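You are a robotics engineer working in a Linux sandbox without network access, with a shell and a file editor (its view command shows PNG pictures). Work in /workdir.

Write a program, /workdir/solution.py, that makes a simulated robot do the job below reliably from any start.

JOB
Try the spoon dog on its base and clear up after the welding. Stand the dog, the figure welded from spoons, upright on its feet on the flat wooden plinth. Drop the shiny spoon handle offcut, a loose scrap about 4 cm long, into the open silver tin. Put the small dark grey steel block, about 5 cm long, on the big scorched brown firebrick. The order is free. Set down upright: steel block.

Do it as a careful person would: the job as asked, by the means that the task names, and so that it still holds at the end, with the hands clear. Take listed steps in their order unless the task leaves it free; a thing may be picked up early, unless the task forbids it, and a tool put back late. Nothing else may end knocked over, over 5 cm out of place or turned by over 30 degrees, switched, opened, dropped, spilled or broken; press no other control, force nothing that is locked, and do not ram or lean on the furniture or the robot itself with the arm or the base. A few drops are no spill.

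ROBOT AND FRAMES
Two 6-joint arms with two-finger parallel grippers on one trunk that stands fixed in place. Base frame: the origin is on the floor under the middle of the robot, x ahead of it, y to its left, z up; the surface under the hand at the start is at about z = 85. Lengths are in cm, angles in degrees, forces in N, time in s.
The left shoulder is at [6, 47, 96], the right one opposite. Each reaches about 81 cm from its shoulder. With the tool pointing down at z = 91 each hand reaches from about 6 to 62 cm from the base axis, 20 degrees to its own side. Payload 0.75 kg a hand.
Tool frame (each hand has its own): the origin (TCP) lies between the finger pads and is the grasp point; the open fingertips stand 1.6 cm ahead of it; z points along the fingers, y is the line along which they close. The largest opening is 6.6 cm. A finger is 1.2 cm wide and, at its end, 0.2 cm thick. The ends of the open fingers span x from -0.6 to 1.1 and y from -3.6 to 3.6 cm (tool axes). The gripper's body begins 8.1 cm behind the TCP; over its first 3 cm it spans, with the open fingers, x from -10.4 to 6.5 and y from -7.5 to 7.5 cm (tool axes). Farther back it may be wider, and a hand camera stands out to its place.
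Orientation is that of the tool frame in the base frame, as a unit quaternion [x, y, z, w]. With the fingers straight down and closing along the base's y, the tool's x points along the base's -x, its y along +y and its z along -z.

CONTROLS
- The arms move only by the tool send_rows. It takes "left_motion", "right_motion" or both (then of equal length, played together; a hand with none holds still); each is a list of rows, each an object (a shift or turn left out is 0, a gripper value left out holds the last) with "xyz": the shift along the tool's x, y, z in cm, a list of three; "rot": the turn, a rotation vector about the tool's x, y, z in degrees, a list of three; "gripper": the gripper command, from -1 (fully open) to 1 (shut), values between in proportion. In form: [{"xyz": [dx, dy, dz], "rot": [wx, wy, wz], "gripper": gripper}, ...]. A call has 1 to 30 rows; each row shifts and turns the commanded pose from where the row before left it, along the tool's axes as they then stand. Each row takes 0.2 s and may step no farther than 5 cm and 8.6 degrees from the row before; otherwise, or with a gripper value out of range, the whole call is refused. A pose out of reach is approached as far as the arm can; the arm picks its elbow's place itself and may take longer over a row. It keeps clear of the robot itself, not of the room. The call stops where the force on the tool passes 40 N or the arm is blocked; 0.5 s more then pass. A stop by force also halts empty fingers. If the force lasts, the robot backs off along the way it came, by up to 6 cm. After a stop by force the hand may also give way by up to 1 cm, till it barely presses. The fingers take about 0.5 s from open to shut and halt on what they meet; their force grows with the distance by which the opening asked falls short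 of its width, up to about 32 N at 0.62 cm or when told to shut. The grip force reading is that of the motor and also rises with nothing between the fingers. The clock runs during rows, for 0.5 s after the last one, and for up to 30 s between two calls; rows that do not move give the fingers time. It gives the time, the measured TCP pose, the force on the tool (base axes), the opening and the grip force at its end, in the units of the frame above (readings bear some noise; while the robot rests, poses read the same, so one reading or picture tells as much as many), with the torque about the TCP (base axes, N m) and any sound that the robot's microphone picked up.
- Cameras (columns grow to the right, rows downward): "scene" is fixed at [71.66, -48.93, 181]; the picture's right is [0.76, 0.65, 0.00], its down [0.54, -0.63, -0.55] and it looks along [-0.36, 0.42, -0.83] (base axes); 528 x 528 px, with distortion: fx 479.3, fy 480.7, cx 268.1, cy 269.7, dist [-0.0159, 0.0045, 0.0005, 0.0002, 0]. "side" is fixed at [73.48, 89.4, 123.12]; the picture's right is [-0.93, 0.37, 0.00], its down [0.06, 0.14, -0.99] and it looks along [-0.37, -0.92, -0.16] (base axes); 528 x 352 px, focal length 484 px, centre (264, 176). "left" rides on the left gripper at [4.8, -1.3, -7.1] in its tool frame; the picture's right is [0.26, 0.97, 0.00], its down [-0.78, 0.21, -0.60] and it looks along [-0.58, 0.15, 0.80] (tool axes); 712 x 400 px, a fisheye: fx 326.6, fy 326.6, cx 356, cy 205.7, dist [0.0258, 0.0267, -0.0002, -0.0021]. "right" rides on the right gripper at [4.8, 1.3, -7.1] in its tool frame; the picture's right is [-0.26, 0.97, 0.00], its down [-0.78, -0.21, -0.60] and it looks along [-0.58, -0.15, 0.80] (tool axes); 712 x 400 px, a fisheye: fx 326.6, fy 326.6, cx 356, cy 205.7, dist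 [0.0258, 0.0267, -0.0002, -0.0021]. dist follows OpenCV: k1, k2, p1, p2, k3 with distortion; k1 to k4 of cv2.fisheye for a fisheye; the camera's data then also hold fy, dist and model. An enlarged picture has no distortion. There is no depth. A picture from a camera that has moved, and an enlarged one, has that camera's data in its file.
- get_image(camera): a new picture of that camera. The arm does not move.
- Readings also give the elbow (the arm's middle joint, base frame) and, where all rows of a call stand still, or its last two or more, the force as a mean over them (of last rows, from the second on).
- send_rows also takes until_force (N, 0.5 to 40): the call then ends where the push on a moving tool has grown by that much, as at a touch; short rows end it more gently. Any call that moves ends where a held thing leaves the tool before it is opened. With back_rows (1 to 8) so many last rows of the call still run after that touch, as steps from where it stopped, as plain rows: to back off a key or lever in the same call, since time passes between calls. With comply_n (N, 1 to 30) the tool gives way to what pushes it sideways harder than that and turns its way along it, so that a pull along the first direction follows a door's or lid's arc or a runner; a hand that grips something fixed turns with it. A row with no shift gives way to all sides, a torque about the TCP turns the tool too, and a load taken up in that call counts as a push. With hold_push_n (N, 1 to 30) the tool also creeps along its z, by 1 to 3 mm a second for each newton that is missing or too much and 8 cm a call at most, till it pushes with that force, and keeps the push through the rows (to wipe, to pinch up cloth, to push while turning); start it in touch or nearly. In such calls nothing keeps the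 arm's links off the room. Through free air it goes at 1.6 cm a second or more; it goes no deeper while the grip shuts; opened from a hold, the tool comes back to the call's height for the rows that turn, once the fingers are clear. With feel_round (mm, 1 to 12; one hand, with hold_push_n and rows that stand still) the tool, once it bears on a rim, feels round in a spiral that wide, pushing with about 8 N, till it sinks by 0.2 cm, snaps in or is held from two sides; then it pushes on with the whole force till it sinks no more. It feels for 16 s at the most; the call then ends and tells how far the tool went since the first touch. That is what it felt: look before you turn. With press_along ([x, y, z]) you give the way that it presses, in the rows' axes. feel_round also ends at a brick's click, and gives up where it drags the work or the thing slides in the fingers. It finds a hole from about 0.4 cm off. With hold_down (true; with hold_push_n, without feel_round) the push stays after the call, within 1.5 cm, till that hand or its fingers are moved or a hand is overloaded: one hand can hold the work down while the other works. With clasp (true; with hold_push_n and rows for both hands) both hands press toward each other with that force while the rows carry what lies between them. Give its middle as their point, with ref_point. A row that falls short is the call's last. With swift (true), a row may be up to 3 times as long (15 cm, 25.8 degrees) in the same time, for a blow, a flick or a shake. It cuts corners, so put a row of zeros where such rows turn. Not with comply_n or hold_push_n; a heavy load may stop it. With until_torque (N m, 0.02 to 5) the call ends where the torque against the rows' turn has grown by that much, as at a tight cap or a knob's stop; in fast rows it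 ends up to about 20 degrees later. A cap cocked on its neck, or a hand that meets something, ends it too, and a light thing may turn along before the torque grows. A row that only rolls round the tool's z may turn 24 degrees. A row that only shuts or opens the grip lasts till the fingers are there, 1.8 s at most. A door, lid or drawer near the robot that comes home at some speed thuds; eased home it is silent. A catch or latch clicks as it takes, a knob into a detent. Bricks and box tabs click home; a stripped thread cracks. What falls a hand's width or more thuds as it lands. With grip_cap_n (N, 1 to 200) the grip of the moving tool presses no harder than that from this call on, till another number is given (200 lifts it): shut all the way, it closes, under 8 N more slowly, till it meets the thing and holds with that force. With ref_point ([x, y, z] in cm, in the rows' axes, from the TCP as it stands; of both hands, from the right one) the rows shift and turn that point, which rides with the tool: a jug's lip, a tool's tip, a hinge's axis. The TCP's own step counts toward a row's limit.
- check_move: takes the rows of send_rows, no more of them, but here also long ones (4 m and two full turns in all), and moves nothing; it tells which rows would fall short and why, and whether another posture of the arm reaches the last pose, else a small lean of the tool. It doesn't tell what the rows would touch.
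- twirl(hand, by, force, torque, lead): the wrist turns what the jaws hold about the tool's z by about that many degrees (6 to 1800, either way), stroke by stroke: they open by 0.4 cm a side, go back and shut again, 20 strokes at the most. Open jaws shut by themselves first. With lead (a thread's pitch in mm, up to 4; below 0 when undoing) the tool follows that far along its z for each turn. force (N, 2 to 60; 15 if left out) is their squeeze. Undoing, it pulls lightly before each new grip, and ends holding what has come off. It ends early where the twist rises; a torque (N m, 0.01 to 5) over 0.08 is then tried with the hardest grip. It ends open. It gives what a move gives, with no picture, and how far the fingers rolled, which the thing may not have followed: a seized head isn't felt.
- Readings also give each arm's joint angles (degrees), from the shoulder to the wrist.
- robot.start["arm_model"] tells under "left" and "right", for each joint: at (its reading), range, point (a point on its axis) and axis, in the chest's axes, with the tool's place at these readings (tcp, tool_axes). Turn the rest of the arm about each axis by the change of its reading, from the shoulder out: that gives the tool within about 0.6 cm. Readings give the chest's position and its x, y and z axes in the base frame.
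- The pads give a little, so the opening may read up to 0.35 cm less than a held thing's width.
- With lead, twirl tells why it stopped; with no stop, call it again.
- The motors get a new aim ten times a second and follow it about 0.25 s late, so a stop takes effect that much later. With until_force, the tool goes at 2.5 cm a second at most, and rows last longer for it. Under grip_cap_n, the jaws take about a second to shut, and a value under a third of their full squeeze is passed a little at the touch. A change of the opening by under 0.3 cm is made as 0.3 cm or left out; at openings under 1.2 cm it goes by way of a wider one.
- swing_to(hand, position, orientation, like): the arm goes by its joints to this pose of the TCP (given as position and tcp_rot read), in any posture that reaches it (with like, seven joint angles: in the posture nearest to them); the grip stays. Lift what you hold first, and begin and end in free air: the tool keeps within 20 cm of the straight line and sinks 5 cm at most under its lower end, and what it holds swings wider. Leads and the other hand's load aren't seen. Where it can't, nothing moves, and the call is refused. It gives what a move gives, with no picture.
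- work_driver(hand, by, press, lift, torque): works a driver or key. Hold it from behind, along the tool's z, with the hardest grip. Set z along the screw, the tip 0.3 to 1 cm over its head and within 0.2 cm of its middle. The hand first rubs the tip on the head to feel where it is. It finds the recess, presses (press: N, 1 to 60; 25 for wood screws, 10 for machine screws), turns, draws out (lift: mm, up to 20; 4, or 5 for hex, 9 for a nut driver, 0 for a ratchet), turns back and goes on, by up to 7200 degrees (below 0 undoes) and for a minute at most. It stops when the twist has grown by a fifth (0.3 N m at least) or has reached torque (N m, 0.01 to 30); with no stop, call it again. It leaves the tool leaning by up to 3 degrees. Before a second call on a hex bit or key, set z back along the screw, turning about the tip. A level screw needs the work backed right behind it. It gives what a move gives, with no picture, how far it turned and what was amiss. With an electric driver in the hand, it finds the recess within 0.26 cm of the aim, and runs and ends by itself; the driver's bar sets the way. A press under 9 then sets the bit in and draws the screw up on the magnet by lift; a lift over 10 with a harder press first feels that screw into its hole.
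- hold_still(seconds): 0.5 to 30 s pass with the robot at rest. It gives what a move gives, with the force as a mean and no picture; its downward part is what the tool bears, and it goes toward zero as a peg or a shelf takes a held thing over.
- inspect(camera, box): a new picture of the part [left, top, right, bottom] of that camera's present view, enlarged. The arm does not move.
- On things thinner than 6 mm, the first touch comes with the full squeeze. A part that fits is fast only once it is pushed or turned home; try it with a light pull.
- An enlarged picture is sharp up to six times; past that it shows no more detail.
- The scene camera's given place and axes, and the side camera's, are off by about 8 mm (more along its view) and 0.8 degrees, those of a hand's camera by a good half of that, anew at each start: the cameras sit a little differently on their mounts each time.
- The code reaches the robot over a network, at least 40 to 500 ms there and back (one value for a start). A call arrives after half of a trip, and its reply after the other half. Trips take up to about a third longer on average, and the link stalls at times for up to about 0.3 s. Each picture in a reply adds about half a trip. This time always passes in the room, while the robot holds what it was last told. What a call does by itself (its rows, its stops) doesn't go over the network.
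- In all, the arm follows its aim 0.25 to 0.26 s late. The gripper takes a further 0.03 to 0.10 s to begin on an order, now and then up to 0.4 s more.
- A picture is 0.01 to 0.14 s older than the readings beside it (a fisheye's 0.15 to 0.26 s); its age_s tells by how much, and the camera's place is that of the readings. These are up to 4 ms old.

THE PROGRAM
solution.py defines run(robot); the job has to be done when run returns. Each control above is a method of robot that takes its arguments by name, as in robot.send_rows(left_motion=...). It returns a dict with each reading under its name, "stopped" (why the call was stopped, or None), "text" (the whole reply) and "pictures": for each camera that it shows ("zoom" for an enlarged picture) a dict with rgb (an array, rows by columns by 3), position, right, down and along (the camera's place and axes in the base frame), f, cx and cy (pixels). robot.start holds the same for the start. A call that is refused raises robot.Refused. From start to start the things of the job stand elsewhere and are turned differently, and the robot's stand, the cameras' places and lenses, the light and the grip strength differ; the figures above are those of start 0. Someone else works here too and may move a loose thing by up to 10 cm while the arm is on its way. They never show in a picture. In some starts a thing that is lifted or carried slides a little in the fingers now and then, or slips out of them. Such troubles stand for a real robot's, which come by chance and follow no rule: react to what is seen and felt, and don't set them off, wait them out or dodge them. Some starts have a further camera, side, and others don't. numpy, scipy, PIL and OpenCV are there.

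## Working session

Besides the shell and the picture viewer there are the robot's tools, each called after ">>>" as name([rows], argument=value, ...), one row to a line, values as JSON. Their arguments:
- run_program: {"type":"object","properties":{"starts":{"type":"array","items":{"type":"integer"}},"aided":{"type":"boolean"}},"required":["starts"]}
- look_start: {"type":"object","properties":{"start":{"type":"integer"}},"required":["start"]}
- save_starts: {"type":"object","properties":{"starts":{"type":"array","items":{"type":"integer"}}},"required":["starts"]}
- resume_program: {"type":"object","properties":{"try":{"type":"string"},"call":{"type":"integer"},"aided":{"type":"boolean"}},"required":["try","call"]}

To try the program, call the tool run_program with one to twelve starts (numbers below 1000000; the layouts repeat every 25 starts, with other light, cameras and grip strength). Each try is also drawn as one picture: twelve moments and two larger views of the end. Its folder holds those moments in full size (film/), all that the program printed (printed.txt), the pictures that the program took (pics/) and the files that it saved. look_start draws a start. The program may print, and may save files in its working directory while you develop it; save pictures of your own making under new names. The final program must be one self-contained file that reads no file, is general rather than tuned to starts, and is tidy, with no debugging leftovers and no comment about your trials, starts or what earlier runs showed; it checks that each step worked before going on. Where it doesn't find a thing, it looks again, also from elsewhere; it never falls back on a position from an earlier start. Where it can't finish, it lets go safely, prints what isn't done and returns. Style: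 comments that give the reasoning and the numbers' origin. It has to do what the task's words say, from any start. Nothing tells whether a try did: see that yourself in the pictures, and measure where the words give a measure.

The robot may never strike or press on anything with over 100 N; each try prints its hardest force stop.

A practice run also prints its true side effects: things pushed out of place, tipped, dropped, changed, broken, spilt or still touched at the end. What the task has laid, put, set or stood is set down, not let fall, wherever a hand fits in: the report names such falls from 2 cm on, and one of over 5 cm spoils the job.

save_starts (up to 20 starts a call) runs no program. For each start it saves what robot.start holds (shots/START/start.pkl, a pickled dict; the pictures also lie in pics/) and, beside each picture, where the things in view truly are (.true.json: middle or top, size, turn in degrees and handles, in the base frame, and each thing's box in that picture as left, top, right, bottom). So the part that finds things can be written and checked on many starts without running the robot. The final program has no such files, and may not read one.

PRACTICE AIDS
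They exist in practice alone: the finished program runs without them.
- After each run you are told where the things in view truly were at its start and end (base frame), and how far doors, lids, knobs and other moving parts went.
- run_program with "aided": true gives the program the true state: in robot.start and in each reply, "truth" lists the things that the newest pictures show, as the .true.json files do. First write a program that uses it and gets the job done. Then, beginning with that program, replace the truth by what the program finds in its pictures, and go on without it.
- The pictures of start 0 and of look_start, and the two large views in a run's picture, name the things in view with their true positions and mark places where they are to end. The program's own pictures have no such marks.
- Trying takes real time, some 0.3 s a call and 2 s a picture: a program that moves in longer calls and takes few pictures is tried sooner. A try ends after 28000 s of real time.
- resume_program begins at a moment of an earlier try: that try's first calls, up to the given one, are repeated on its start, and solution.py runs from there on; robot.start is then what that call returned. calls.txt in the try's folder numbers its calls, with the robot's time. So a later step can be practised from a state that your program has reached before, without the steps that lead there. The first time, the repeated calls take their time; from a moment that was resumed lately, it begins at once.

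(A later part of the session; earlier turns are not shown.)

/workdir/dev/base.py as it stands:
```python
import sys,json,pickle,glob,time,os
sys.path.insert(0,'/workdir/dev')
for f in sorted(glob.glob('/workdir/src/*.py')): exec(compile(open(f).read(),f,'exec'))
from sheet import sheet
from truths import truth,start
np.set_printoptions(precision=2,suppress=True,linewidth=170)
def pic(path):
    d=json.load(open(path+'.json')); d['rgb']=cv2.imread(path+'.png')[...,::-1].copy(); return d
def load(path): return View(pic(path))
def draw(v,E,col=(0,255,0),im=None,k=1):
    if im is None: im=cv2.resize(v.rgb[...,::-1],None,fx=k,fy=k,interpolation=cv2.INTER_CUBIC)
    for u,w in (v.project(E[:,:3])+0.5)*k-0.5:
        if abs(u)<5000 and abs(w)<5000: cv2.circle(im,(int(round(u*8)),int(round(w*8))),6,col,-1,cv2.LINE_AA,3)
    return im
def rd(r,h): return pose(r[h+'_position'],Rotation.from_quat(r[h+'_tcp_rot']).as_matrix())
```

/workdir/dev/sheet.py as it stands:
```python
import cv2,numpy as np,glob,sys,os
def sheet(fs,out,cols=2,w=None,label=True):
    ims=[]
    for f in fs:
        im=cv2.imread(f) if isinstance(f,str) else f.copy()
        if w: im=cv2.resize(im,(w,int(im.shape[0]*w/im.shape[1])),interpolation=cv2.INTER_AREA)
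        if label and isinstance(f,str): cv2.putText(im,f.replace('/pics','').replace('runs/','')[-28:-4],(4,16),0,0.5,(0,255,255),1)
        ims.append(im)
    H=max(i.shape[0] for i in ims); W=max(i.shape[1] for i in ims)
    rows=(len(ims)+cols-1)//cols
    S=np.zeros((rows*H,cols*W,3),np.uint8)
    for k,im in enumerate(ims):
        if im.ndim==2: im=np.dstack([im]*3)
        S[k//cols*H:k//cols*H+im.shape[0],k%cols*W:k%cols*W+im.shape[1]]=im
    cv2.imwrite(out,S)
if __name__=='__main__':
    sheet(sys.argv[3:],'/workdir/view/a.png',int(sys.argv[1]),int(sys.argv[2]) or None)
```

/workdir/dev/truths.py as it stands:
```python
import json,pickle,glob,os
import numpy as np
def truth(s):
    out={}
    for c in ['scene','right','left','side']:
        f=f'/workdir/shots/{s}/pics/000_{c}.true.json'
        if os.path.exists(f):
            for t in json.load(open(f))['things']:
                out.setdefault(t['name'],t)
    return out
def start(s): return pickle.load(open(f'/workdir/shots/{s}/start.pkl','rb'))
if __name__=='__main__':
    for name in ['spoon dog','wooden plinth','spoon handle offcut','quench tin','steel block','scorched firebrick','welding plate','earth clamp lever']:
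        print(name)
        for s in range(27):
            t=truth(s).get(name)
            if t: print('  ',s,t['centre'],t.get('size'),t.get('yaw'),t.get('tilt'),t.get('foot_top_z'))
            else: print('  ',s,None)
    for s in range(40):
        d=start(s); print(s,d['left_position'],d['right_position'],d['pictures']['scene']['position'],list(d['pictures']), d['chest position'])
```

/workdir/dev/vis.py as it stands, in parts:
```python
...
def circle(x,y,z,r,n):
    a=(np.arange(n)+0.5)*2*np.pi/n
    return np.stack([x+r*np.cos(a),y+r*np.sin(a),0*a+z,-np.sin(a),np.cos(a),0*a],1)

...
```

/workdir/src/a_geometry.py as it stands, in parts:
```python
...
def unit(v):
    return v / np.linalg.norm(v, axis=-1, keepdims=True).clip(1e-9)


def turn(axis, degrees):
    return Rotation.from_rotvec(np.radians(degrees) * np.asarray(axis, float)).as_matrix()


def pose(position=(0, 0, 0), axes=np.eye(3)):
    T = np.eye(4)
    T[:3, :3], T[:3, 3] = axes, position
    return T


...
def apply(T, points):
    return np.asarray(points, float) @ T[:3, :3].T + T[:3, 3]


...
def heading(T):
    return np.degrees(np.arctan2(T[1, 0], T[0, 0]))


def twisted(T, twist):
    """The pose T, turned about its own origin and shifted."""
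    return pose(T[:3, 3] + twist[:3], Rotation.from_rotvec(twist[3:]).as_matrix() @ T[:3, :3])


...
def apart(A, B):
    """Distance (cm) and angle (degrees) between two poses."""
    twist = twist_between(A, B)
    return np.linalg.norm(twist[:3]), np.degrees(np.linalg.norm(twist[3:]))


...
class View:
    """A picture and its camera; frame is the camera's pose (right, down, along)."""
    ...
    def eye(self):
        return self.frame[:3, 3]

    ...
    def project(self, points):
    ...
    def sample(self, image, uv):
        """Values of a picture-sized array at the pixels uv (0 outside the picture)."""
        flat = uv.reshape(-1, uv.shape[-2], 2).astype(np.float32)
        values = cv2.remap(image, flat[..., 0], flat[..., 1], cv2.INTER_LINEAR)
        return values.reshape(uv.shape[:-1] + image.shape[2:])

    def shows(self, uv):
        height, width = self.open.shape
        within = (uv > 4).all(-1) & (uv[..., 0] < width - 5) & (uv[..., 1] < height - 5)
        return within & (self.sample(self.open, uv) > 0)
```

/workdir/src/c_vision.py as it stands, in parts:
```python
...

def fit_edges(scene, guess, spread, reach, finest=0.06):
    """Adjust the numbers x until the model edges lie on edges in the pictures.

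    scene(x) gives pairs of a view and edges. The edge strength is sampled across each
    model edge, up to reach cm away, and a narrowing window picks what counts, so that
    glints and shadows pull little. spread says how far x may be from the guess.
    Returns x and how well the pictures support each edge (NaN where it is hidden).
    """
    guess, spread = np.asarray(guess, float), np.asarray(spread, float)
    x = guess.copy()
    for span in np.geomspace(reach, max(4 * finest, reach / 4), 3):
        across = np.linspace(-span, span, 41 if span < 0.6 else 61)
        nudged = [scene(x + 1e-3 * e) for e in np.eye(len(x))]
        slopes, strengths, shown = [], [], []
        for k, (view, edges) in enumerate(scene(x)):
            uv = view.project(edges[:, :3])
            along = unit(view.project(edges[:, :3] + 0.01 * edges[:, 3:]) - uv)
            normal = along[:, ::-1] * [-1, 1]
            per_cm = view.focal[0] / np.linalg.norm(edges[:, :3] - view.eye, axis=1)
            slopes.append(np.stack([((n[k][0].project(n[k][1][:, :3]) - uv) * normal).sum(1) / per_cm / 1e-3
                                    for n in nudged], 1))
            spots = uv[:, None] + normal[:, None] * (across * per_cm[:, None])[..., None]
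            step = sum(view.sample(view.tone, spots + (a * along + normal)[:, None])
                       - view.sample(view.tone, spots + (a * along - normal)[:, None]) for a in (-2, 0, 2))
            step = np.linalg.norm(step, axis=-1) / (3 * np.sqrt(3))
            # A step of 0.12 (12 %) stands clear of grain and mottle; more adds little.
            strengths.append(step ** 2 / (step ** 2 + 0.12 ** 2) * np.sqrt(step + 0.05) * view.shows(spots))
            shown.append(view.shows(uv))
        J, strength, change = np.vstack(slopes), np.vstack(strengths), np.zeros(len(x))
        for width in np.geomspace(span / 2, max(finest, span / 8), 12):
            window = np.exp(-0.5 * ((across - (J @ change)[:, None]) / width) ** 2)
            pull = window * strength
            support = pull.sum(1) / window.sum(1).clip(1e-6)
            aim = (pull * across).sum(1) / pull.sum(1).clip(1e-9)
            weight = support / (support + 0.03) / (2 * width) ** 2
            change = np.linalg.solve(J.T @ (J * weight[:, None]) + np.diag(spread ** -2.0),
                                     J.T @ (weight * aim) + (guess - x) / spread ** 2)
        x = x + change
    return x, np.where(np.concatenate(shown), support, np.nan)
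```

View /workdir/view/a.png

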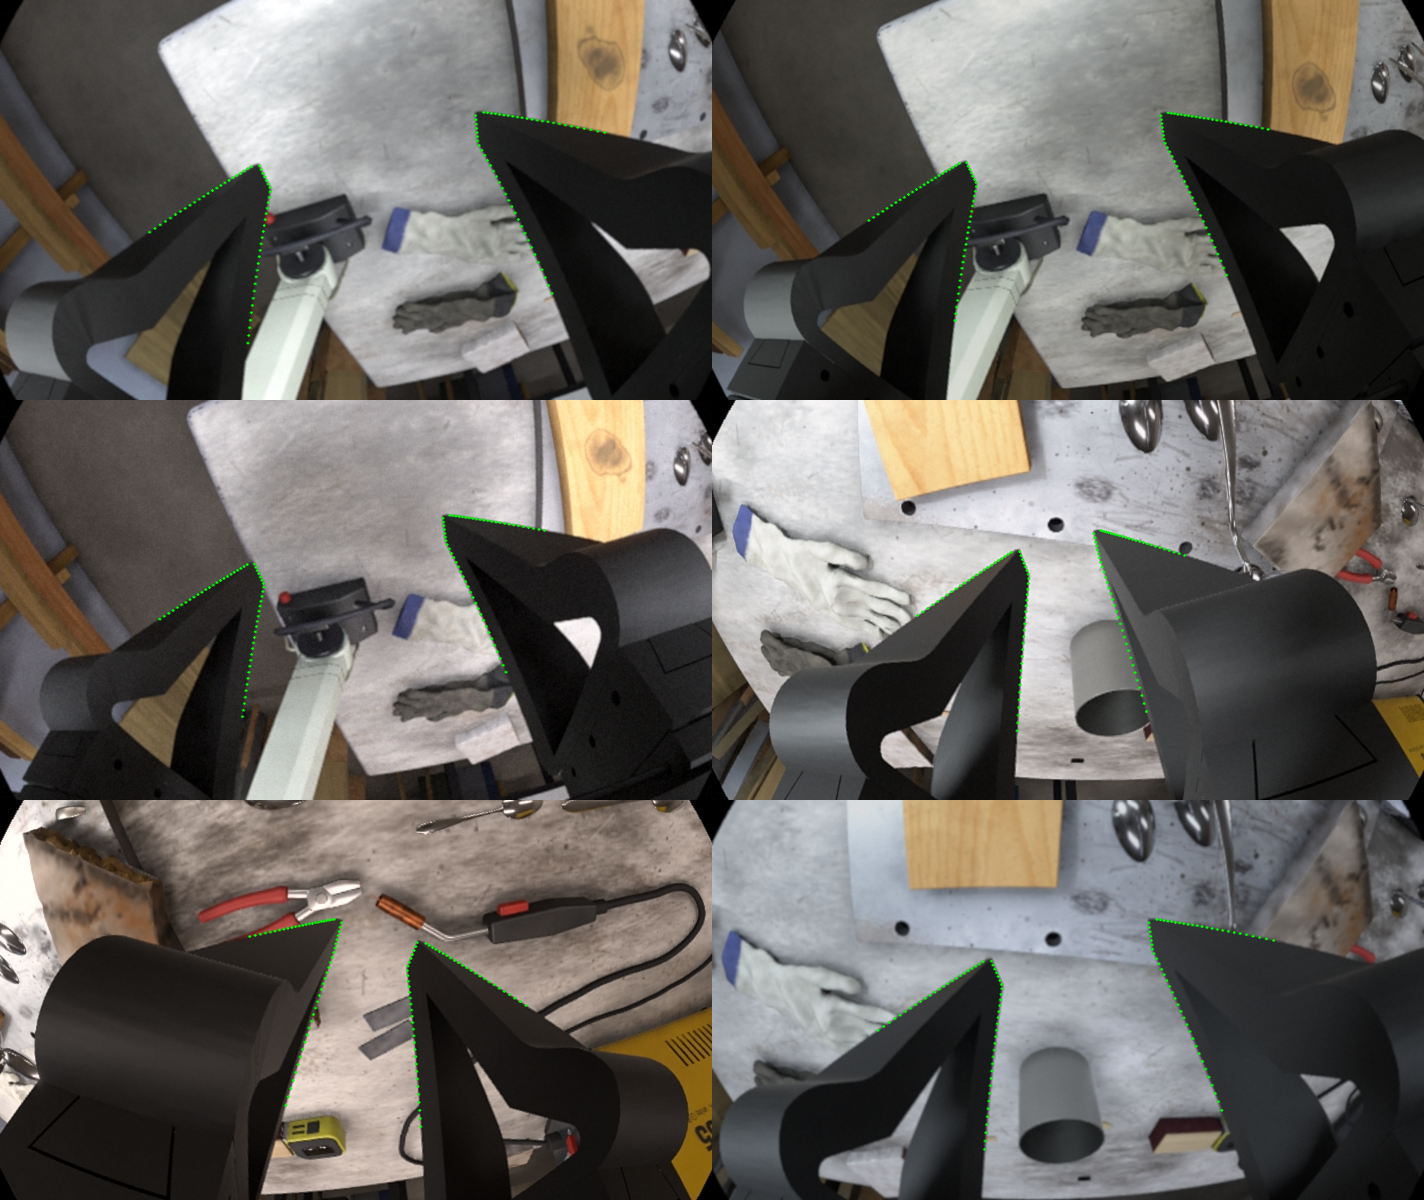

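```bash
cd /workdir
python3 - <<'EOF'
import sys; sys.path.insert(0,'dev')
from base import *
for s in range(25):
    t=truth(s); d=start(s); v=View(d['pictures']['scene'])
    g=lambda n:np.array(t[n]['centre'][:2]) if n in t else np.array([np.nan]*2)
    tin=g('quench tin')
    print(s,'plate',g('welding plate'),'plinth',g('wooden plinth'),round(t['wooden plinth']['yaw']),'block',g('steel block'),round(t['steel block']['yaw']),'tin',tin,v.project(np.r_[tin,96.5]).round(),'cam',v.eye.round(),'R',np.round(d['right_position']),'L',np.round(d['left_position']))
sheet([start(s)['pictures']['scene']['rgb'][...,::-1] for s in range(20)],'view/a.png',5,330)
EOF
```

```text
0 plate [ 38.8 -15.3] plinth [ 40.  -33.6] -172 block [25.6 -5.9] -11 tin [ 72.  -18.6] [384. 430.] cam [ 72. -49. 181.] R [ 30. -18. 115.] L [ 30.  47. 116.]
1 plate [43.8  9.7] plinth [ 43.1 -11.9] 17 block [31.3  9.8] 129 tin [72.6 13.8] [429. 301.] cam [ 77. -65. 170.] R [ 30. -47. 116.] L [ 31.  28. 115.]
2 plate [38.8  4.7] plinth [ 34.4 -16. ] 1 block [25.7 12.4] -164 tin [66.   7.4] [342. 403.] cam [131.  -1. 195.] R [ 30. -47. 116.] L [ 28.  22. 115.]
3 plate [ 38.8 -15.3] plinth [ 34.2 -37.9] -6 block [ 26.4 -16. ] 42 tin [ 71.5 -13.1] [163. 395.] cam [105.  11. 177.] R [ 30. -47. 104.] L [ 30.  47. 116.]
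4 plate [38.8  9.7] plinth [38.  -7.9] -176 block [27.5 18.1] -8 tin [71.6 14.7] [423. 317.] cam [ 70. -51. 185.] R [ 30. -47. 116.] L [ 34.  36. 115.]
5 plate [38.8 -0.3] plinth [ 39.5 -17.6] 0 block [26.7  6.3] -174 tin [69.3  9.8] [414. 326.] cam [ 78. -44. 165.] R [ 28.  -7. 115.] L [ 29.  20. 115.]
6 plate [38.8  4.7] plinth [ 35.9 -16.3] -11 block [25.9  6.5] -135 tin [67.8 14.3] [119. 408.] cam [ 71.  65. 158.] R [ 30. -47. 116.] L [ 32.  27. 115.]
7 plate [43.8  4.7] plinth [ 47.  -11.1] -179 block [30.5  5.1] -173 tin [69.9 15.4] [352. 410.] cam [105.   8. 174.] R [ 30. -47. 116.] L [ 27.  23. 115.]
8 plate [38.8 -5.3] plinth [ 41.  -22.6] 178 block [25.6  3.8] 96 tin [66.  -6.9] [198. 441.] cam [ 87.   8. 176.] R [ 28.  -9. 115.] L [ 26.  13. 115.]
9 plate [38.8  9.7] plinth [39.5 -8.3] 166 block [25.5 25.9] 27 tin [66.8 12.7] [415. 243.] cam [ 49. -69. 173.] R [ 30. -47. 116.] L [ 29.  30. 115.]
10 plate [38.8 14.7] plinth [38.5 -7.3] -177 block [25.1 24.5] 163 tin [74.1 16.9] [425. 329.] cam [ 75. -52. 184.] R [ 30. -47. 116.] L [ 26.  33. 118.]
11 plate [38.8 14.7] plinth [37.9 -2.4] 3 block [27.4 18.6] 9 tin [75.3 24.2] [397. 404.] cam [112.   3. 178.] R [ 30. -47. 116.] L [ 32.  36. 115.]
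12 plate [ 38.8 -15.3] plinth [ 38.5 -37.5] 9 block [26.5 -7.6] 2 tin [ 71.5 -19.4] [158. 389.] cam [108.   2. 178.] R [ 29. -21. 115.] L [ 30.  47. 116.]
13 plate [ 38.8 -15.3] plinth [ 36.6 -36.8] 18 block [ 26.5 -14.3] -42 tin [ 70.1 -13.3] [102. 329.] cam [ 77.  74. 158.] R [ 31. -28. 115.] L [ 30.  47. 116.]
14 plate [43.8  9.7] plinth [ 38.6 -12.2] 166 block [31.3 10.5] -131 tin [73.8 18.2] [392. 396.] cam [107.  -5. 179.] R [ 30. -47. 116.] L [ 30.  29. 115.]
15 plate [38.8  4.7] plinth [ 35.7 -16. ] -165 block [25.6 10.2] 31 tin [65.3  8.4] [425. 270.] cam [ 46. -64. 178.] R [ 30. -47. 116.] L [ 28.  21. 115.]
16 plate [ 38.7 -15.3] plinth [ 37.6 -32.2] 6 block [ 25.3 -11.4] -53 tin [ 73.2 -21.7] [214. 420.] cam [ 96. -19. 183.] R [ 30. -19. 115.] L [ 30.  47. 116.]
17 plate [ 43.7 -20.3] plinth [ 44.1 -40. ] 7 block [29.8 -6.6] 152 tin [ 72.  -27.9] [130. 382.] cam [107.   1. 183.] R [ 28. -21. 115.] L [ 30.  47. 116.]
18 plate [38.8  9.7] plinth [35.5 -8.8] -172 block [25.7 14.1] -101 tin [66.5  8.5] [413. 379.] cam [ 95. -34. 177.] R [ 30. -47. 116.] L [ 32.  27. 115.]
19 plate [ 38.7 -15.3] plinth [ 34.4 -31.5] -175 block [ 26.8 -11.7] 175 tin [ 72.9 -20.3] [103. 276.] cam [ 48.  67. 176.] R [ 29. -20. 115.] L [ 30.  47. 116.]
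20 plate [38.8  4.7] plinth [ 39.9 -17.9] -173 block [28. 17.] -90 tin [67.2  8.8] [131. 453.] cam [ 89.  49. 163.] R [ 30. -47. 116.] L [ 29.  21. 115.]
21 plate [ 38.8 -15.3] plinth [ 39.7 -32.3] 172 block [27.5 -6.8] 17 tin [ 73.  -19.1] [122. 390.] cam [ 96.  27. 170.] R [ 30. -18. 115.] L [ 28.   8. 115.]
22 plate [38.8 14.7] plinth [35.8 -4.7] -171 block [25.2 30.7] 27 tin [74.3 22.3] [116. 438.] cam [ 81.  73. 160.] R [ 30. -47. 116.] L [ 28.  38. 115.]
23 plate [38.8  4.7] plinth [ 36.8 -15.6] 10 block [25.9 18. ] -162 tin [68.   6.3] [198. 419.] cam [109.  36. 153.] R [ 30. -47. 116.] L [ 27.  23. 115.]
24 plate [38.8 -0.3] plinth [ 38.5 -19.1] 176 block [25.7  8.5] -89 tin [70.  10.8] [415. 380.] cam [104. -26. 169.] R [ 30. -47. 116.] L [ 30.  18. 115.]
```

View /workdir/view/a.png

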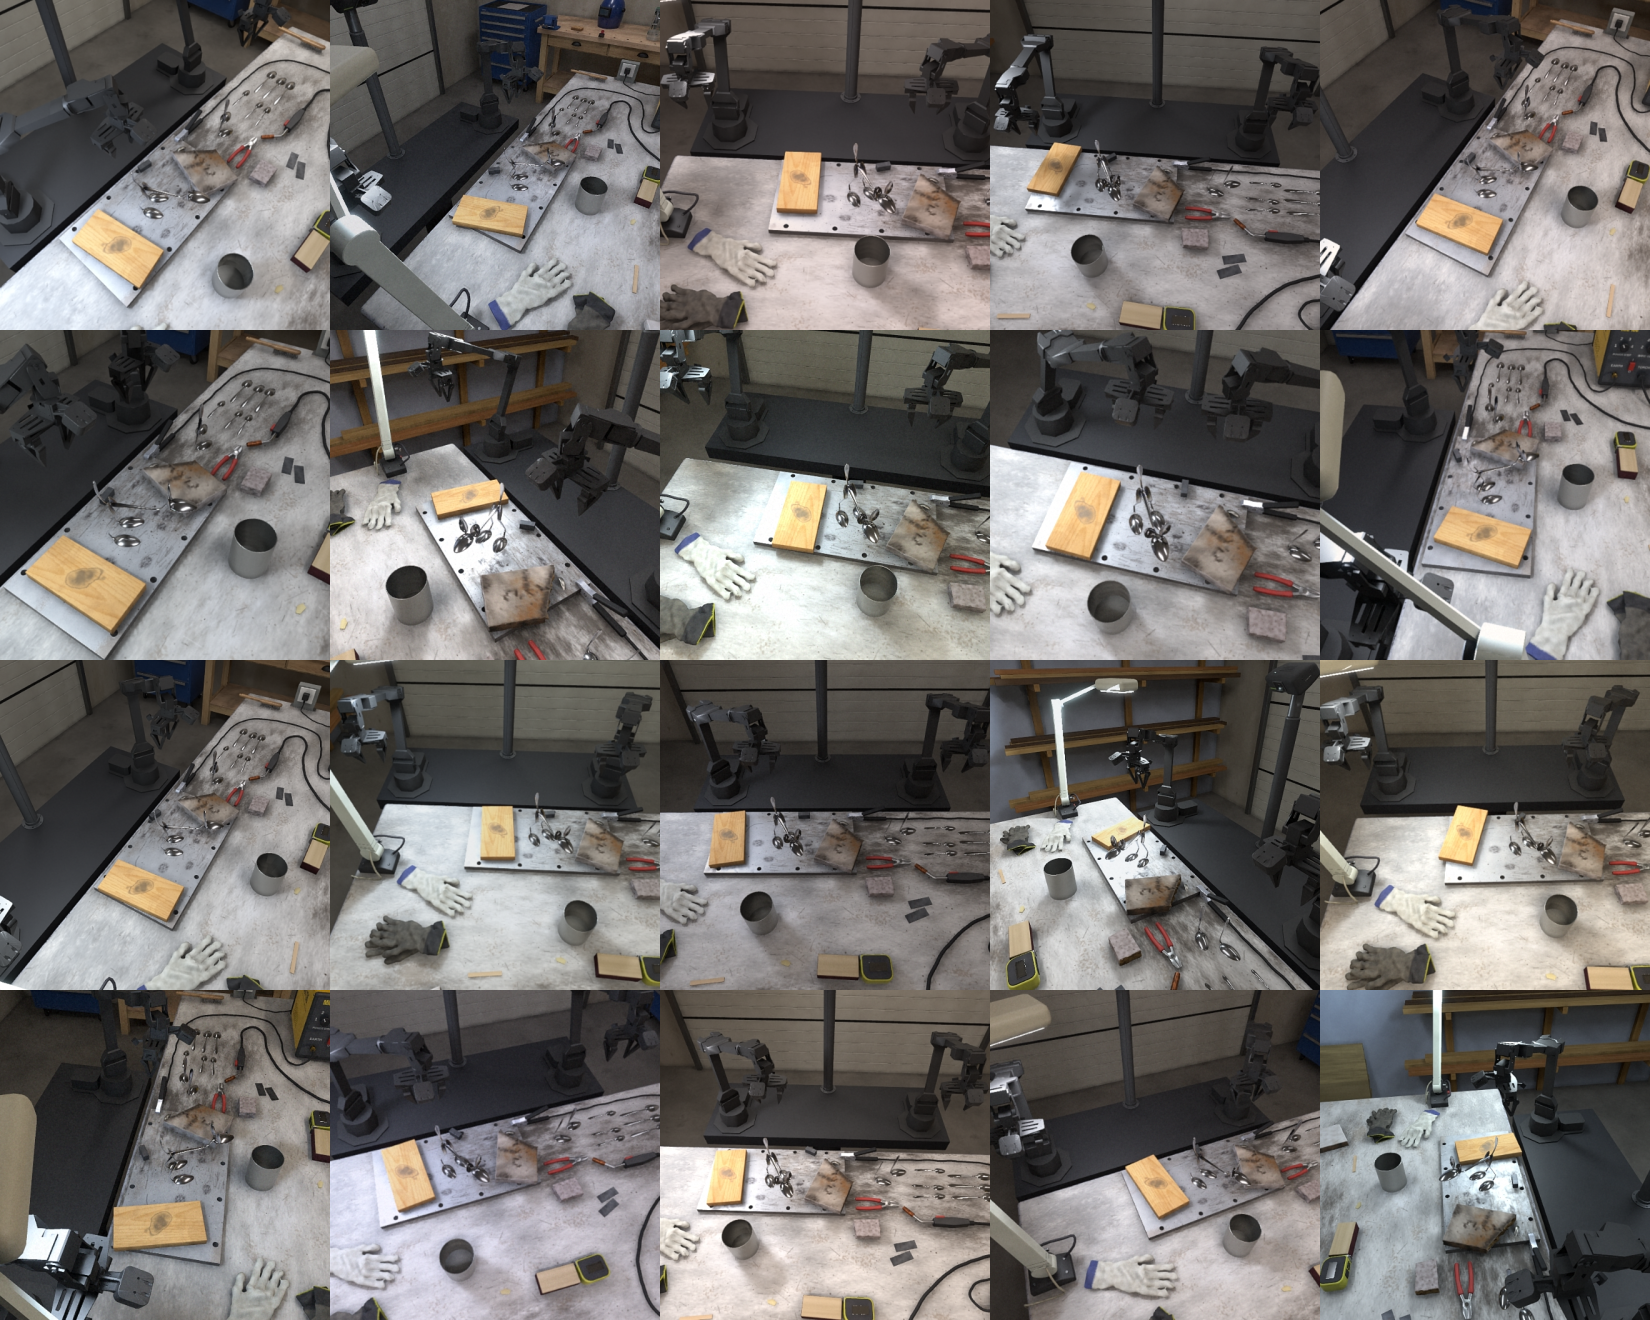

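```bash
cd /workdir && cat > src/b_shapes.py <<'EOF'
# -------------------------------------------------------------------- shapes
# Shapes and sizes were measured in enlarged pictures; where a thing stands is always
# looked up anew. A shape's frame has its origin under its middle, x along its length.
# An edge is a row of nine numbers: a point, its direction, and a face's normal (the
# edge shows where that face does; zero for an edge that shows from everywhere).

BENCH, PLATE_TOP = 85.0, 87.0  # the welding plate is 2 cm thick


def outline(corners, step, closed=False, facing=(0, 0, 0)):
    """Edges about step apart along a chain of points."""
    P = np.asarray(corners, float)
    P = np.vstack([P, P[:1]]) if closed else P
    run = np.r_[0, np.cumsum(np.linalg.norm(np.diff(P, axis=0), axis=1))]
    count = max(1, int(round(run[-1] / step)))
    at = (np.arange(count) + 0.5) * run[-1] / count
    i = np.searchsorted(run, at) - 1
    along = unit(P[i + 1] - P[i])
    return np.hstack([P[i] + along * (at - run[i])[:, None], along, np.tile(facing, (count, 1))])


def oval(heel, tip, across, egg=0.0):
    """The rim of a spoon's bowl, which narrows toward the tip; with egg = 0 an ellipse."""
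    heel, tip, a = np.array(heel), np.array(tip), np.linspace(0, 2 * np.pi, 72, endpoint=False)
    return (heel + tip) / 2 + np.outer(np.cos(a), tip - heel) / 2 + np.outer(np.sin(a) * (1 - egg * np.cos(a)), across)


def ring(x, y, z, radius):
    return oval((x - radius, y, z), (x + radius, y, z), (0, radius, 0))


def strip(nodes, step):
    """Both edges of a flat handle given by nodes (x, y, z, half width along y)."""
    nodes = np.array(nodes, float)
    return np.vstack([outline(nodes[:, :3] + side * nodes[:, 3:] * Y, step) for side in (-1, 1)])


def mirrored(edges):
    return np.vstack([edges, edges * np.tile([1, -1, 1], edges.shape[1] // 3)])


def rectangle(length, width):
    return np.array([(-1, -1), (1, -1), (1, 1), (-1, 1)]) * [length / 2, width / 2]


def prism(corners, height, step):
    """The edges of a slab with these corners (anticlockwise)."""
    foot = np.c_[corners, np.zeros(len(corners))]
    edges = []
    for a, b in zip(foot, np.roll(foot, -1, 0)):
        out = unit(np.cross(b - a, Z))
        edges += [outline([a + height * Z, b + height * Z], step), outline([a, b], step, facing=out)]
        edges += [outline([c, c + height * Z], 2 * step, facing=out) for c in (a, b)]
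    return np.vstack(edges)


def filled(corners, z, step):
    """Points all over a convex polygon."""
    P = np.asarray(corners, float)[:, :2]
    grid = np.stack(np.meshgrid(*[np.arange(a + step / 2, b, step) for a, b in zip(P.min(0), P.max(0))]), -1)
    inner = [p for p in grid.reshape(-1, 2) if cv2.pointPolygonTest(P.astype(np.float32), tuple(p), False) > 0]
    return np.c_[inner, np.full(len(inner), z)]


def border(corners, z, margin, step):
    """Points round a polygon, margin outside it (inside it for a negative margin)."""
    edges = outline(np.c_[corners, np.full(len(corners), z)], step, closed=True)
    return edges[:, :3] + margin * np.cross(edges[:, 3:6], Z)


def carried(T, edges):
    return np.hstack([apply(T, edges[:, :3]), edges[:, 3:6] @ T[:3, :3].T, edges[:, 6:] @ T[:3, :3].T])


class Shape:
    """What a thing looks like and what room it takes.

    cell: the grid of the search. period: the turn after which it looks the same.
    cue: a picture quality, points on the thing, points round it, and their full contrast.
    enough: the score from which a match is believed.
    """

    def __init__(self, name, edges, cell, period, enough, cue=None, inside=np.zeros((0, 3))):
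        self.name, self.edges, self.cell, self.period, self.enough, self.cue = name, edges, cell, period, enough, cue
        self.body = np.vstack([edges[:, :3], inside])
        self.radius = np.hypot(*self.body[:, :2].T).max()
        self.height = self.body[:, 2].max()


def slab(name, corners, height, cell, period, enough, quality, contrast, margin):
    cue = quality, border(corners, height, -2 * cell, 8 * cell), border(corners, 0, margin, 10 * cell), contrast
    return Shape(name, prism(corners, height, 2.5 * cell), cell, period, enough, cue, filled(corners, height, 1.0))


FOOT = oval((-8.6, 3.0, 0), (-1.79, 3.22, 0), (0.27, 2.04, 0), 0.16)
HEAD = oval((4.89, 0, 11.74), (12.13, 0, 11.14), (0, 2.13, 0), 0.17)
EAR = oval((5.83, 1.28, 12.35), (5.21, 2.53, 16.75), (0.07, 1.36, -0.38), 0.23)
LEG = [(-8.76, 2.65, 0.44, 0.28), (-10.12, 2.41, 2.31, 0.15), (-7.37, 1.61, 7.96, 0.67),
       (-8.76, 1.17, 10.72, 0.81), (-9.39, 1.01, 12.04, 0.42)]
BACK = [(-8.75, 0, 10.59, 0.38), (-7.67, 0, 10.58, 0.67), (-3.07, 0, 10.11, 0.42),
        (2.46, 0, 9.43, 0.24), (3.74, 0, 10.23, 0.29), (4.76, 0, 11.77, 0.28)]
TAIL = [(-9.62, 0, 10.71, 0.13), (-10.96, 0, 12.46, 0.2), (-11.69, 0, 14.43, 0.49),
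        (-11.93, 0, 16.63, 0.84), (-12.04, 0, 18.24, 0.54)]
DOG = Shape("spoon dog", np.vstack([
    mirrored(np.vstack([outline(FOOT, 0.6, True), outline(EAR, 0.6, True), strip(LEG, 0.6)])),
    outline(HEAD, 0.6, True), strip(BACK, 0.6), strip(TAIL, 0.6)]), cell=0.25, period=360, enough=0.3,
    inside=np.vstack([mirrored(filled(FOOT, 0.8, 1.0)), filled(HEAD, 12.2, 1.0)]))

# The offcut is an arch that rests on its two ends. Nothing else so small glints all
# over and has plain metal all round it.
ARCH = [(-2.18, 0, 0.03, 0.24), (-1.3, 0, 0.66, 0.53), (-0.3, 0, 0.99, 0.57), (1, 0, 0.68, 0.5), (2.1, 0, 0.2, 0.34)]
OFFCUT = Shape("offcut", np.vstack([strip(ARCH, 0.22)] + [outline([(x, -w, z), (x, w, z)], 0.22)
                                                          for x, _, z, w in (ARCH[0], ARCH[-1])]),
               cell=0.12, period=360, enough=0.3,
               cue=("busy", strip(ARCH, 0.5)[:, :3], border(rectangle(5.0, 1.2), 0.3, 0.9, 0.6), 0.5))

BLOCK = slab("steel block", rectangle(5, 2), 2.4, 0.15, 180, 0.3, "dark", 0.7, 2.5)
PLINTH = slab("plinth", rectangle(26, 13), 2.5, 0.35, 180, 0.3, "warm", 0.4, 3.0)
BRICK = slab("firebrick", [(-12.24, -1.97), (7.56, -9.42), (12.86, 4.5), (-0.27, 9.54)], 2.87,
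             0.35, 360, 0.3, "warm", 0.15, 3.0)

TIN_RADIUS, TIN_HEIGHT = 5.0, 11.5
TIN = Shape("tin", outline(ring(0, 0, TIN_HEIGHT, TIN_RADIUS - 0.1), 0.6, True), cell=0.25, period=0, enough=0.3,
            cue=("dark", ring(0, 0, TIN_HEIGHT, 4.0)[::4], ring(0, 0, TIN_HEIGHT, 6.0)[::4], 0.5),
            inside=np.vstack([ring(0, 0, z, TIN_RADIUS)[::3] for z in np.arange(0, TIN_HEIGHT, 1.5)]))

# The plate's frame lies in its top; the cue is its eight bolt holes.
PLATE_CORNERS = rectangle(30.9, 57.4)
HOLES = [(x, y) for x in (-13.95, 13.8) for y in (-23.33, -8.0, 6.5, 20.6)]
PLATE = Shape("welding plate", np.vstack([outline(ring(x, y, 0, 0.8), 0.45, True) for x, y in HOLES]
                                         + [outline(np.c_[PLATE_CORNERS, np.zeros(4)], 2.0, True)]),
              cell=0.3, period=360, enough=0.2,
              cue=("dark", np.c_[HOLES, np.zeros(8)], np.vstack([ring(x, y, 0, 1.3)[::18] for x, y in HOLES]), 0.4))


def finger_edges(gap):
    """The fingers' outline as a hand camera sees it: tip, inner and outer edge (tool frame)."""
    one = np.vstack([outline([(0.88, 0, 1.62), (-0.08, 0, 1.62)], 0.14),
                     outline([(-0.08, 0, 1.62), (-1.76, 0.46, -3)], 0.2),
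                     outline([(0.88, 0.2, 1.62), (1.6, 1.75, -2)], 0.17)])
    one[:, 1] += gap / 2
    return mirrored(one)


def finger_parts(gap):
    """Each finger as two convex parts, a wedge and the knuckle on its camera side."""
    wedge = [(x, y, 1.62) for x in (-0.08, 0.88) for y in (0, 0.2)]
    wedge += [(x, y, -7) for x in (-3.2, 2.6) for y in (0.85, 3.9)]
    knuckle = np.vstack([oval((1.0, y, -5.4), (3.45, y, -5.4), (0, 0, 1.25))[::6] for y in (0.65, 2.8)])
    knuckle = np.vstack([knuckle, [(1.9, 0.55, -3.6), (1.9, 2.6, -3.6)]])
    return [(part + gap / 2 * Y) * [1, side, 1] for part in (np.array(wedge), knuckle) for side in (-1, 1)]


EOF
python3 - <<'EOF'
import re
s=open('/workdir/src/c_vision.py').read()
s=s.replace("0.01 * edges[:, 3:])","0.01 * edges[:, 3:6])")
s=s.replace('''            strengths.append(step ** 2 / (step ** 2 + 0.12 ** 2) * np.sqrt(step + 0.05) * view.shows(spots))
            shown.append(view.shows(uv))
''','''            strength = step ** 2 / (step ** 2 + 0.12 ** 2) * np.sqrt(step + 0.05)
            strengths.append(strength * view.shows(spots) * faces(view, edges)[:, None])
''').replace("slopes, strengths, shown = [], [], []","slopes, strengths = [], []").replace("    return x, np.where(np.concatenate(shown), support, np.nan)","    return x").replace('''    Returns x and how well the pictures support each edge (NaN where it is hidden).
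''','')
s=s.replace('''def fit_edges(''','''def faces(view, edges):
    return ((view.eye - edges[:, :3]) * edges[:, 6:]).sum(1) >= 0


def fit_edges(''')
s+='''

def edge_field(tone, faint=0.12):
    """Edge strength (0 to 1) as a complex number at twice the angle of the edge's normal."""
    slope = cv2.Sobel(tone, cv2.CV_32F, 1, 0, scale=0.25) + 1j * cv2.Sobel(tone, cv2.CV_32F, 0, 1, scale=0.25)
    square = (slope * slope).mean(2)
    return (square / (np.abs(square) + faint ** 2)).astype(np.complex64)


def quality(name, tone):
    if name == "dark":
        return -tone.mean(2)
    if name == "warm":
        return tone[..., 0] - tone[..., 2]
    return cv2.GaussianBlur(np.abs(edge_field(tone, 0.25)), (0, 0), 1.5)


def search(shape, views, floor, low, high, count=5):
    """The likeliest poses of a shape that stands at height floor, between two corners.

    The pictures are redrawn as seen from straight above at each height at which the
    shape has level edges; there every place and heading can be scored by shifting.
    """
    cell = shape.cell
    pad = int(shape.radius / cell + 4 / cell)
    size = ((np.asarray(high) - low) / cell).astype(int) + 1
    xs, ys = (low[k] + cell * np.arange(-pad, size[k] + pad) for k in (0, 1))
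    grid = np.stack(np.broadcast_arrays(xs, ys[:, None], floor), -1)

    def from_above(z, measure):
        total, weight = 0, 0
        for view in views:
            uv = view.project(grid + z * Z)
            shown = cv2.erode(view.shows(uv).astype(np.uint8), np.ones((3, 3))).astype(np.float32)
            if shown.any():
                total, weight = total + measure(view.sample(view.tone, uv)) * shown, weight + shown
        return total / np.maximum(weight, 1) + np.zeros(grid.shape[:2], np.float32), np.minimum(weight, 1)

    def gathered(maps, points):
        total = np.zeros(size[::-1], np.float32)
        for field, (i, j) in zip(maps, np.round(points[:, :2] / cell).astype(int) + pad):
            total += field[j:j + size[1], i:i + size[0]]
        return total / len(points)

    edges = shape.edges[(np.abs(shape.edges[:, 5]) < 0.65) & ~shape.edges[:, 6:].any(1)]
    rise = 3 * cell
    levels = shape.height - np.round((shape.height - edges[:, 2]) / rise) * rise
    responses = {}
    for z in set(levels):
        field = from_above(z, edge_field)[0]
        responses[z] = [cv2.GaussianBlur(-(field * np.exp(-1j * k * np.pi / 4)).real.astype(np.float32), (0, 0), 0.8)
                        for k in range(8)]
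    if shape.cue:
        name, inner, outer, contrast = shape.cue
        cues = [from_above(p[:, 2].mean(), lambda tone: quality(name, tone)) for p in (inner, outer)]
        cues = [np.where(shown, values, np.median(values[values != 0]) if values.any() else 0) for values, shown in cues]

    best, best_turn = np.full(size[::-1], -1.0), np.zeros(size[::-1])
    for angle in np.arange(0, max(shape.period, 1e-3), np.degrees(2 * cell / shape.radius)):
        T = pose(axes=turn(Z, angle))
        E = carried(T, edges)
        ways = np.round(np.arctan2(E[:, 4], E[:, 3]) * 8 / np.pi).astype(int) % 8
        score = gathered([responses[z][k] for z, k in zip(levels, ways)], E)
        if shape.cue:
            on, off = (gathered([field] * len(p), apply(T, p)) for field, p in zip(cues, (inner, outer)))
            score = (score + 0.5 * np.minimum((on - off) / contrast, 1)) / 1.5
        best_turn[score > best] = angle
        best = np.maximum(best, score)
    found = []
    for _ in range(count):
        j, i = np.unravel_index(best.argmax(), best.shape)
        found.append(pose((low[0] + i * cell, low[1] + j * cell, floor), turn(Z, best_turn[j, i])))
        cv2.circle(best, (int(i), int(j)), 6, -1.0, -1)
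    return found


def score(shape, views, T):
    """How well the pictures show the shape at the pose T: about 0 for not at all, 1 at best."""
    edges, sums, counts = carried(T, shape.edges), np.zeros(2), np.zeros(2)
    for view in views:
        uv = view.project(edges[:, :3])
        shown = view.shows(uv) & faces(view, edges)
        if not shown.any():
            continue
        # The picture is judged at about the coarseness of the shape's own grid.
        coarse = max(1, 0.7 * shape.cell * view.focal[0] / np.linalg.norm(T[:3, 3] - view.eye))
        tone = cv2.resize(view.tone, None, fx=1 / coarse, fy=1 / coarse, interpolation=cv2.INTER_AREA)
        along = unit(view.project(edges[:, :3] + 0.01 * edges[:, 3:6]) - uv) @ [1, 1j]
        field = view.sample(edge_field(tone)[..., None].view(np.float32), (uv + 0.5) / coarse - 0.5) @ [1, 1j]
        share = shown.sum() / faces(view, edges).sum()
        sums[0] -= (field / along ** 2).real[shown].mean() * share
        counts[0] += share
        if shape.cue:
            name, inner, outer, contrast = shape.cue
            spots = [uv[view.shows(uv)] for uv in (view.project(apply(T, p)) for p in (inner, outer))]
            if all(len(uv) for uv in spots):
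                on, off = (view.sample(quality(name, tone), (uv + 0.5) / coarse - 0.5).mean() for uv in spots)
                sums[1] += min((on - off) / contrast, 1) * share
                counts[1] += share
    # What is mostly hidden cannot score in full.
    edge_score, cue_score = sums / np.maximum(counts, 0.6)
    return (edge_score + 0.5 * cue_score) / 1.5 if shape.cue else edge_score


def settle(shape, views, T, spread=(1, 1, 0.03, 1e-3, 1e-3, 0.2), reach=None):
    """The pose near T that fits the pictures best; by default the thing stays level."""
    x = fit_edges(lambda x: [(view, carried(twisted(T, x), shape.edges)) for view in views],
                  np.zeros(6), spread, reach or 3 * shape.cell)
    return twisted(T, x)


def find(shape, views, floor, low, high):
    """Score and pose of the best match between two corners."""
    fits = [settle(shape, views, T) for T in search(shape, views, floor, low, high)]
    return sorted(((score(shape, views, T), T) for T in fits), key=lambda match: -match[0])


'''
open('/workdir/src/c_vision.py','w').write(s)
EOF
cat > dev/s1.py <<'EOF'
from base import *
for s in range(0,40,1):
    t=truth(s); v=View(start(s)['pictures']['scene']); out=f'{s:2d}'
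    for shape,name,floor,box,dy in((PLATE,'welding plate',87,((25,-45),(60,45)),0),(PLINTH,'wooden plinth',87,((20,-60),(65,60)),0),(BRICK,'scorched firebrick',87,((20,-60),(65,60)),0),(TIN,'quench tin',85,((20,-60),(90,60)),0)):
        t0=time.time(); m=find(shape,[v],floor,*box); c=np.array(t[name]['centre'])
        second=[a for a,T in m if apart(T,m[0][1])[0]>2]
        out+=f' | {m[0][0]:.2f} {second[0] if second else 0:5.2f} {np.round(m[0][1][:2,3]-c[:2],1)} {heading(m[0][1]):4.0f} {time.time()-t0:.1f}s'
    print(out,flush=True)
EOF
time python3 dev/s1.py
```

```text
 0 | 0.60  0.50 [-1.4 -1.5]   -0 1.1s | 0.78  0.59 [-1.4 -1.6]    8 0.2s | 0.61  0.59 [  4.4 -44.8]  120 0.3s | 0.93  0.53 [-0.7 -1.2]   -1 0.2s
 1 | 0.73  0.64 [-1.8 -0. ]    1 1.0s | 0.77  0.52 [-1.3  0. ]   19 0.3s | 0.60  0.54 [ -1.9 -45.2]   40 0.3s | 0.96  0.54 [-1.8  0.7]    0 0.2s
 2 | 0.66  0.58 [-0.8 -0.7]    0 1.0s | 0.85  0.57 [-0.7 -0.9]    1 0.2s | 0.62  0.62 [-10.7 -43.4] -159 0.3s | 0.91  0.55 [-0.4 -0.5]    0 0.2s
 3 | 0.76  0.69 [ 0.5 -1.8]    0 1.0s | 0.87  0.50 [ 0.6 -1.8]  175 0.3s | 0.59  0.54 [ -3.2 -47.2]   14 0.3s | 0.93  0.57 [ 0.6 -1.5]   -0 0.2s
 4 | 0.75  0.58 [-0.7  0.3]   -0 1.0s | 0.82  0.58 [-0.8  0.3]    3 0.2s | 0.59  0.59 [ -1.9 -40.1]   27 0.3s | 0.95  0.76 [-0.5 -0.1]    0 0.2s
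 5 | 0.77  0.63 [-0.9 -1. ]    0 1.0s | 0.83  0.70 [-0.7 -1. ]    0 0.2s | 0.61  0.60 [ -0.4 -41.1]   19 0.3s | 0.96  0.00 [-0.6 -0.7]    0 0.2s
 6 | 0.60  0.57 [-1.6 13.4]    1 1.0s | 0.71  0.44 [-1.3 -1.8]  169 0.3s | 0.65  0.59 [-1.  -0.9]    1 0.3s | 0.98  0.51 [-0.8 -0.9]    0 0.2s
 7 | 0.54  0.49 [-1.5 -0.8]   -0 1.0s | 0.79  0.52 [-1.4 -1.1]    1 0.2s | 0.66  0.62 [  6.  -42.6]  112 0.3s | 0.92  0.46 [-0.8 -0.5]   -0 0.2s
 8 | 0.70  0.68 [-0.6 -1.5]   -1 0.9s | 0.77  0.59 [-0.7 -1.2]  178 0.2s | 0.64  0.59 [  1.  -40.8]   18 0.3s | 0.89  0.37 [-0.8 -1.5]    0 0.2s
 9 | 0.61  0.53 [-0.7  2.9]    1 1.0s | 0.81  0.61 [-0.5  2.7]  166 0.2s | 0.60  0.59 [ -0.8 -40.1]    7 0.3s | 0.97  0.59 [-0.2  3.5]    0 0.2s
10 | 0.58  0.51 [0.9 1. ]    0 1.0s | 0.78  0.65 [0.9 0.4]    3 0.3s | 0.67  0.62 [  3.7 -45.3]   21 0.3s | 0.97  0.58 [1.6 1.5]   -0 0.2s
11 | 0.68  0.60 [1.1 0.8]   -0 1.0s | 0.72  0.47 [1.4 0.8]    3 0.3s | 0.55  0.51 [  0.2 -38.5]   24 0.3s | 0.87  0.54 [0.7 0.6]    0 0.2s
12 | 0.77  0.67 [ 0.8 -0.9]    0 1.0s | 0.82  0.56 [ 1.1 -0.8]   10 0.3s | 0.62  0.61 [  0.5 -45.1]   29 0.3s | 0.94  0.45 [ 0.9 -0.8]    0 0.2s
13 | 0.75  0.66 [-1.2  0.5]   -0 1.0s | 0.49  0.34 [-1.2  0.7]   18 0.2s | 0.61  0.51 [-1.   0.5]   -0 0.3s | 0.96  0.56 [-1.3  0.8]    0 0.2s
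14 | 0.61  0.59 [ 0.9 -1.7]    1 1.0s | 0.80  0.38 [ 1.4 -1.1]  167 0.3s | 0.60  0.53 [ -1.2 -50.6]   98 0.3s | 0.87  0.50 [ 0.5 -1.3]    0 0.2s
15 | 0.63  0.49 [0.3 1.3]   -1 1.0s | 0.87  0.57 [0.2 1.2]   14 0.2s | 0.53  0.52 [ -2.  -42.4]   34 0.3s | 0.97  0.71 [0.7 0.9]    0 0.2s
16 | 0.75  0.63 [ 0.2 -2.4]   -1 1.0s | 0.81  0.54 [ 0.  -2.4]    6 0.3s | 0.64  0.61 [ -6.9 -41.3] -153 0.3s | 0.95  0.52 [ 0.  -2.2]   -0 0.2s
17 | 0.78  0.66 [ 1.8 -0.8]   -1 1.1s | 0.78  0.60 [ 1.4 -0.9]    7 0.3s | 0.62  0.58 [  1.3 -42.7]   26 0.3s | 0.96  0.43 [ 1.3 -1.2]    0 0.2s
18 | 0.71  0.56 [-0.8 -0.7]   -0 1.1s | 0.86  0.52 [-0.8 -0.8]    8 0.3s | 0.65  0.60 [ -4.4 -41.5]   28 0.3s | 0.94  0.37 [-0.3 -0.8]    0 0.2s
19 | 0.68  0.58 [-0.8 -0.7]   -0 1.1s | 0.77  0.53 [-1.  -0.5]    5 0.3s | 0.66  0.63 [-0.9 -0.8]   -0 0.3s | 0.95  0.54 [-1.1 -0.6]    0 0.2s
20 | 0.75  0.75 [ 0.7 12.3] -180 1.0s | 0.75  0.46 [ 1.  -0.6]    8 0.2s | 0.61  0.55 [ 1.8 -0.7]    0 0.3s | 0.97  0.38 [ 0.9 -0.4]    0 0.2s
21 | 0.78  0.64 [ 0.6 -0.7]   -1 1.0s | 0.79  0.61 [ 0.4 -0.7]  172 0.3s | 0.63  0.63 [ 1.  -0.6]   -0 0.3s | 0.97  0.48 [ 0.5 -1. ]    0 0.2s
22 | 0.77  0.77 [ 0.7 -0.5]   -0 1.0s | 0.72  0.43 [ 0.8 -0.6]    8 0.2s | 0.53  0.52 [ 1.8 -0.8]   -1 0.3s | 0.98  0.55 [ 0.7 -0.8]   -0 0.2s
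23 | 0.59  0.59 [ 1.8 -0.6]    1 0.9s | 0.73  0.57 [ 2.4 -0.3]   10 0.2s | 0.60  0.59 [ -0.1 -42.1]   30 0.3s | 0.90  0.00 [ 1.5 -0.5]    1 0.2s
24 | 0.62  0.52 [-2.2  0.4]    0 0.9s | 0.75  0.62 [-2.1  0.3]  176 0.3s | 0.58  0.51 [ -2.5 -44.3]   20 0.3s | 0.95  0.44 [-1.5  0.6]   -0 0.2s
25 | 0.69  0.57 [ 1.2 -1.4]    0 1.0s | 0.78  0.62 [ 1.1 -1.3]    8 0.2s | 0.65  0.62 [  1.8 -41.7]   28 0.3s | 0.90  0.40 [ 1.1 -1.2]   -1 0.2s
26 | 0.73  0.62 [-0.3 -0.5]    0 1.0s | 0.78  0.49 [-0.1 -0.7]   18 0.2s | 0.59  0.53 [ -0.9 -43.9]   37 0.3s | 0.92  0.44 [-0.1 -0.5]   -0 0.2s
27 | 0.71  0.58 [-1.2 -1.4]   -0 0.9s | 0.87  0.55 [-1.2 -1.7]    2 0.2s | 0.63  0.61 [ -5.9 -44.7]   22 0.3s | 0.89  0.64 [-1.  -1.3]    0 0.2s
28 | 0.58  0.54 [ 1.4 -1.8]   -1 1.0s | 0.75  0.53 [ 1.2 -1.9]  173 0.3s | 0.68  0.67 [ 1.5 -1.7]   -2 0.3s | 0.98  0.60 [ 2. -3.]    0 0.2s
29 | 0.76  0.64 [-0.5 -0.9]    1 1.0s | 0.78  0.48 [-0.2 -0.9]    4 0.3s | 0.57  0.56 [  2.3 -41.9]   20 0.3s | 0.97  0.60 [-0.4 -0.4]    0 0.2s
30 | 0.73  0.63 [-1.  -1.1]    1 1.0s | 0.83  0.72 [-0.8 -1. ]    0 0.2s | 0.67  0.61 [ -0.7 -40.8]   21 0.3s | 0.95  0.56 [-1.2 -0.8]    0 0.2s
31 | 0.76  0.73 [0.4 0.1]    0 1.0s | 0.79  0.43 [0.7 0.5]  169 0.2s | 0.64  0.61 [ -7.2 -41.7] -170 0.3s | 0.94  0.58 [0.3 0. ]   -0 0.2s
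32 | 0.61  0.60 [ 1.4 -4.7]  180 1.0s | 0.69  0.51 [ 1.4 -2.3]    1 0.2s | 0.63  0.59 [  4.  -40.5]   22 0.3s | 0.82  0.47 [ 1.1 -3.1]    1 0.2s
33 | 0.76  0.62 [-0.  -0.5]   -1 1.0s | 0.85  0.61 [-0.  -0.6]  177 0.2s | 0.66  0.60 [  1.7 -40.6]   18 0.3s | 0.95  0.36 [ 0.3 -0.8]    0 0.2s
34 | 0.74  0.55 [ 0.6 -1.1]    1 1.0s | 0.79  0.62 [ 0.8 -1. ]  166 0.2s | 0.65  0.56 [  0.9 -42.1]    7 0.3s | 0.92  0.39 [ 0.6 -1. ]    0 0.2s
35 | 0.77  0.63 [ 0.2 -1.1]   -1 1.0s | 0.78  0.63 [ 0.  -0.9]    2 0.3s | 0.63  0.60 [ -0.7 -45.2]   22 0.3s | 0.92  0.47 [ 0.  -1.2]    0 0.2s
36 | 0.70  0.58 [-1.   0.2]    0 1.1s | 0.85  0.61 [-0.6 -0. ]    4 0.3s | 0.67  0.59 [ -1.8 -39.5]   24 0.3s | 0.96  0.62 [-0.5  0.6]    0 0.2s
37 | 0.76  0.66 [-0.7  1.8]   -1 1.1s | 0.84  0.70 [-0.7  1.7]    9 0.3s | 0.63  0.62 [ -6.4 -42.6] -151 0.3s | 0.96  0.59 [-0.7  1.3]    0 0.2s
38 | 0.67  0.63 [1.5 0.4]   -0 1.1s | 0.64  0.40 [1.5 0.9]   18 0.3s | 0.68  0.58 [1.3 0.3]   -0 0.3s | 0.97  0.58 [1.3 0.4]    0 0.2s
39 | 0.56  0.55 [-1.  11.6]    1 1.0s | 0.80  0.46 [-0.9 -3.8]  166 0.3s | 0.65  0.60 [-11.7 -46.5] -173 0.3s | 0.95  0.43 [-0.3 -2.7]    0 0.2s
real	1m11.752s
user	1m9.892s
sys	0m3.056s
```

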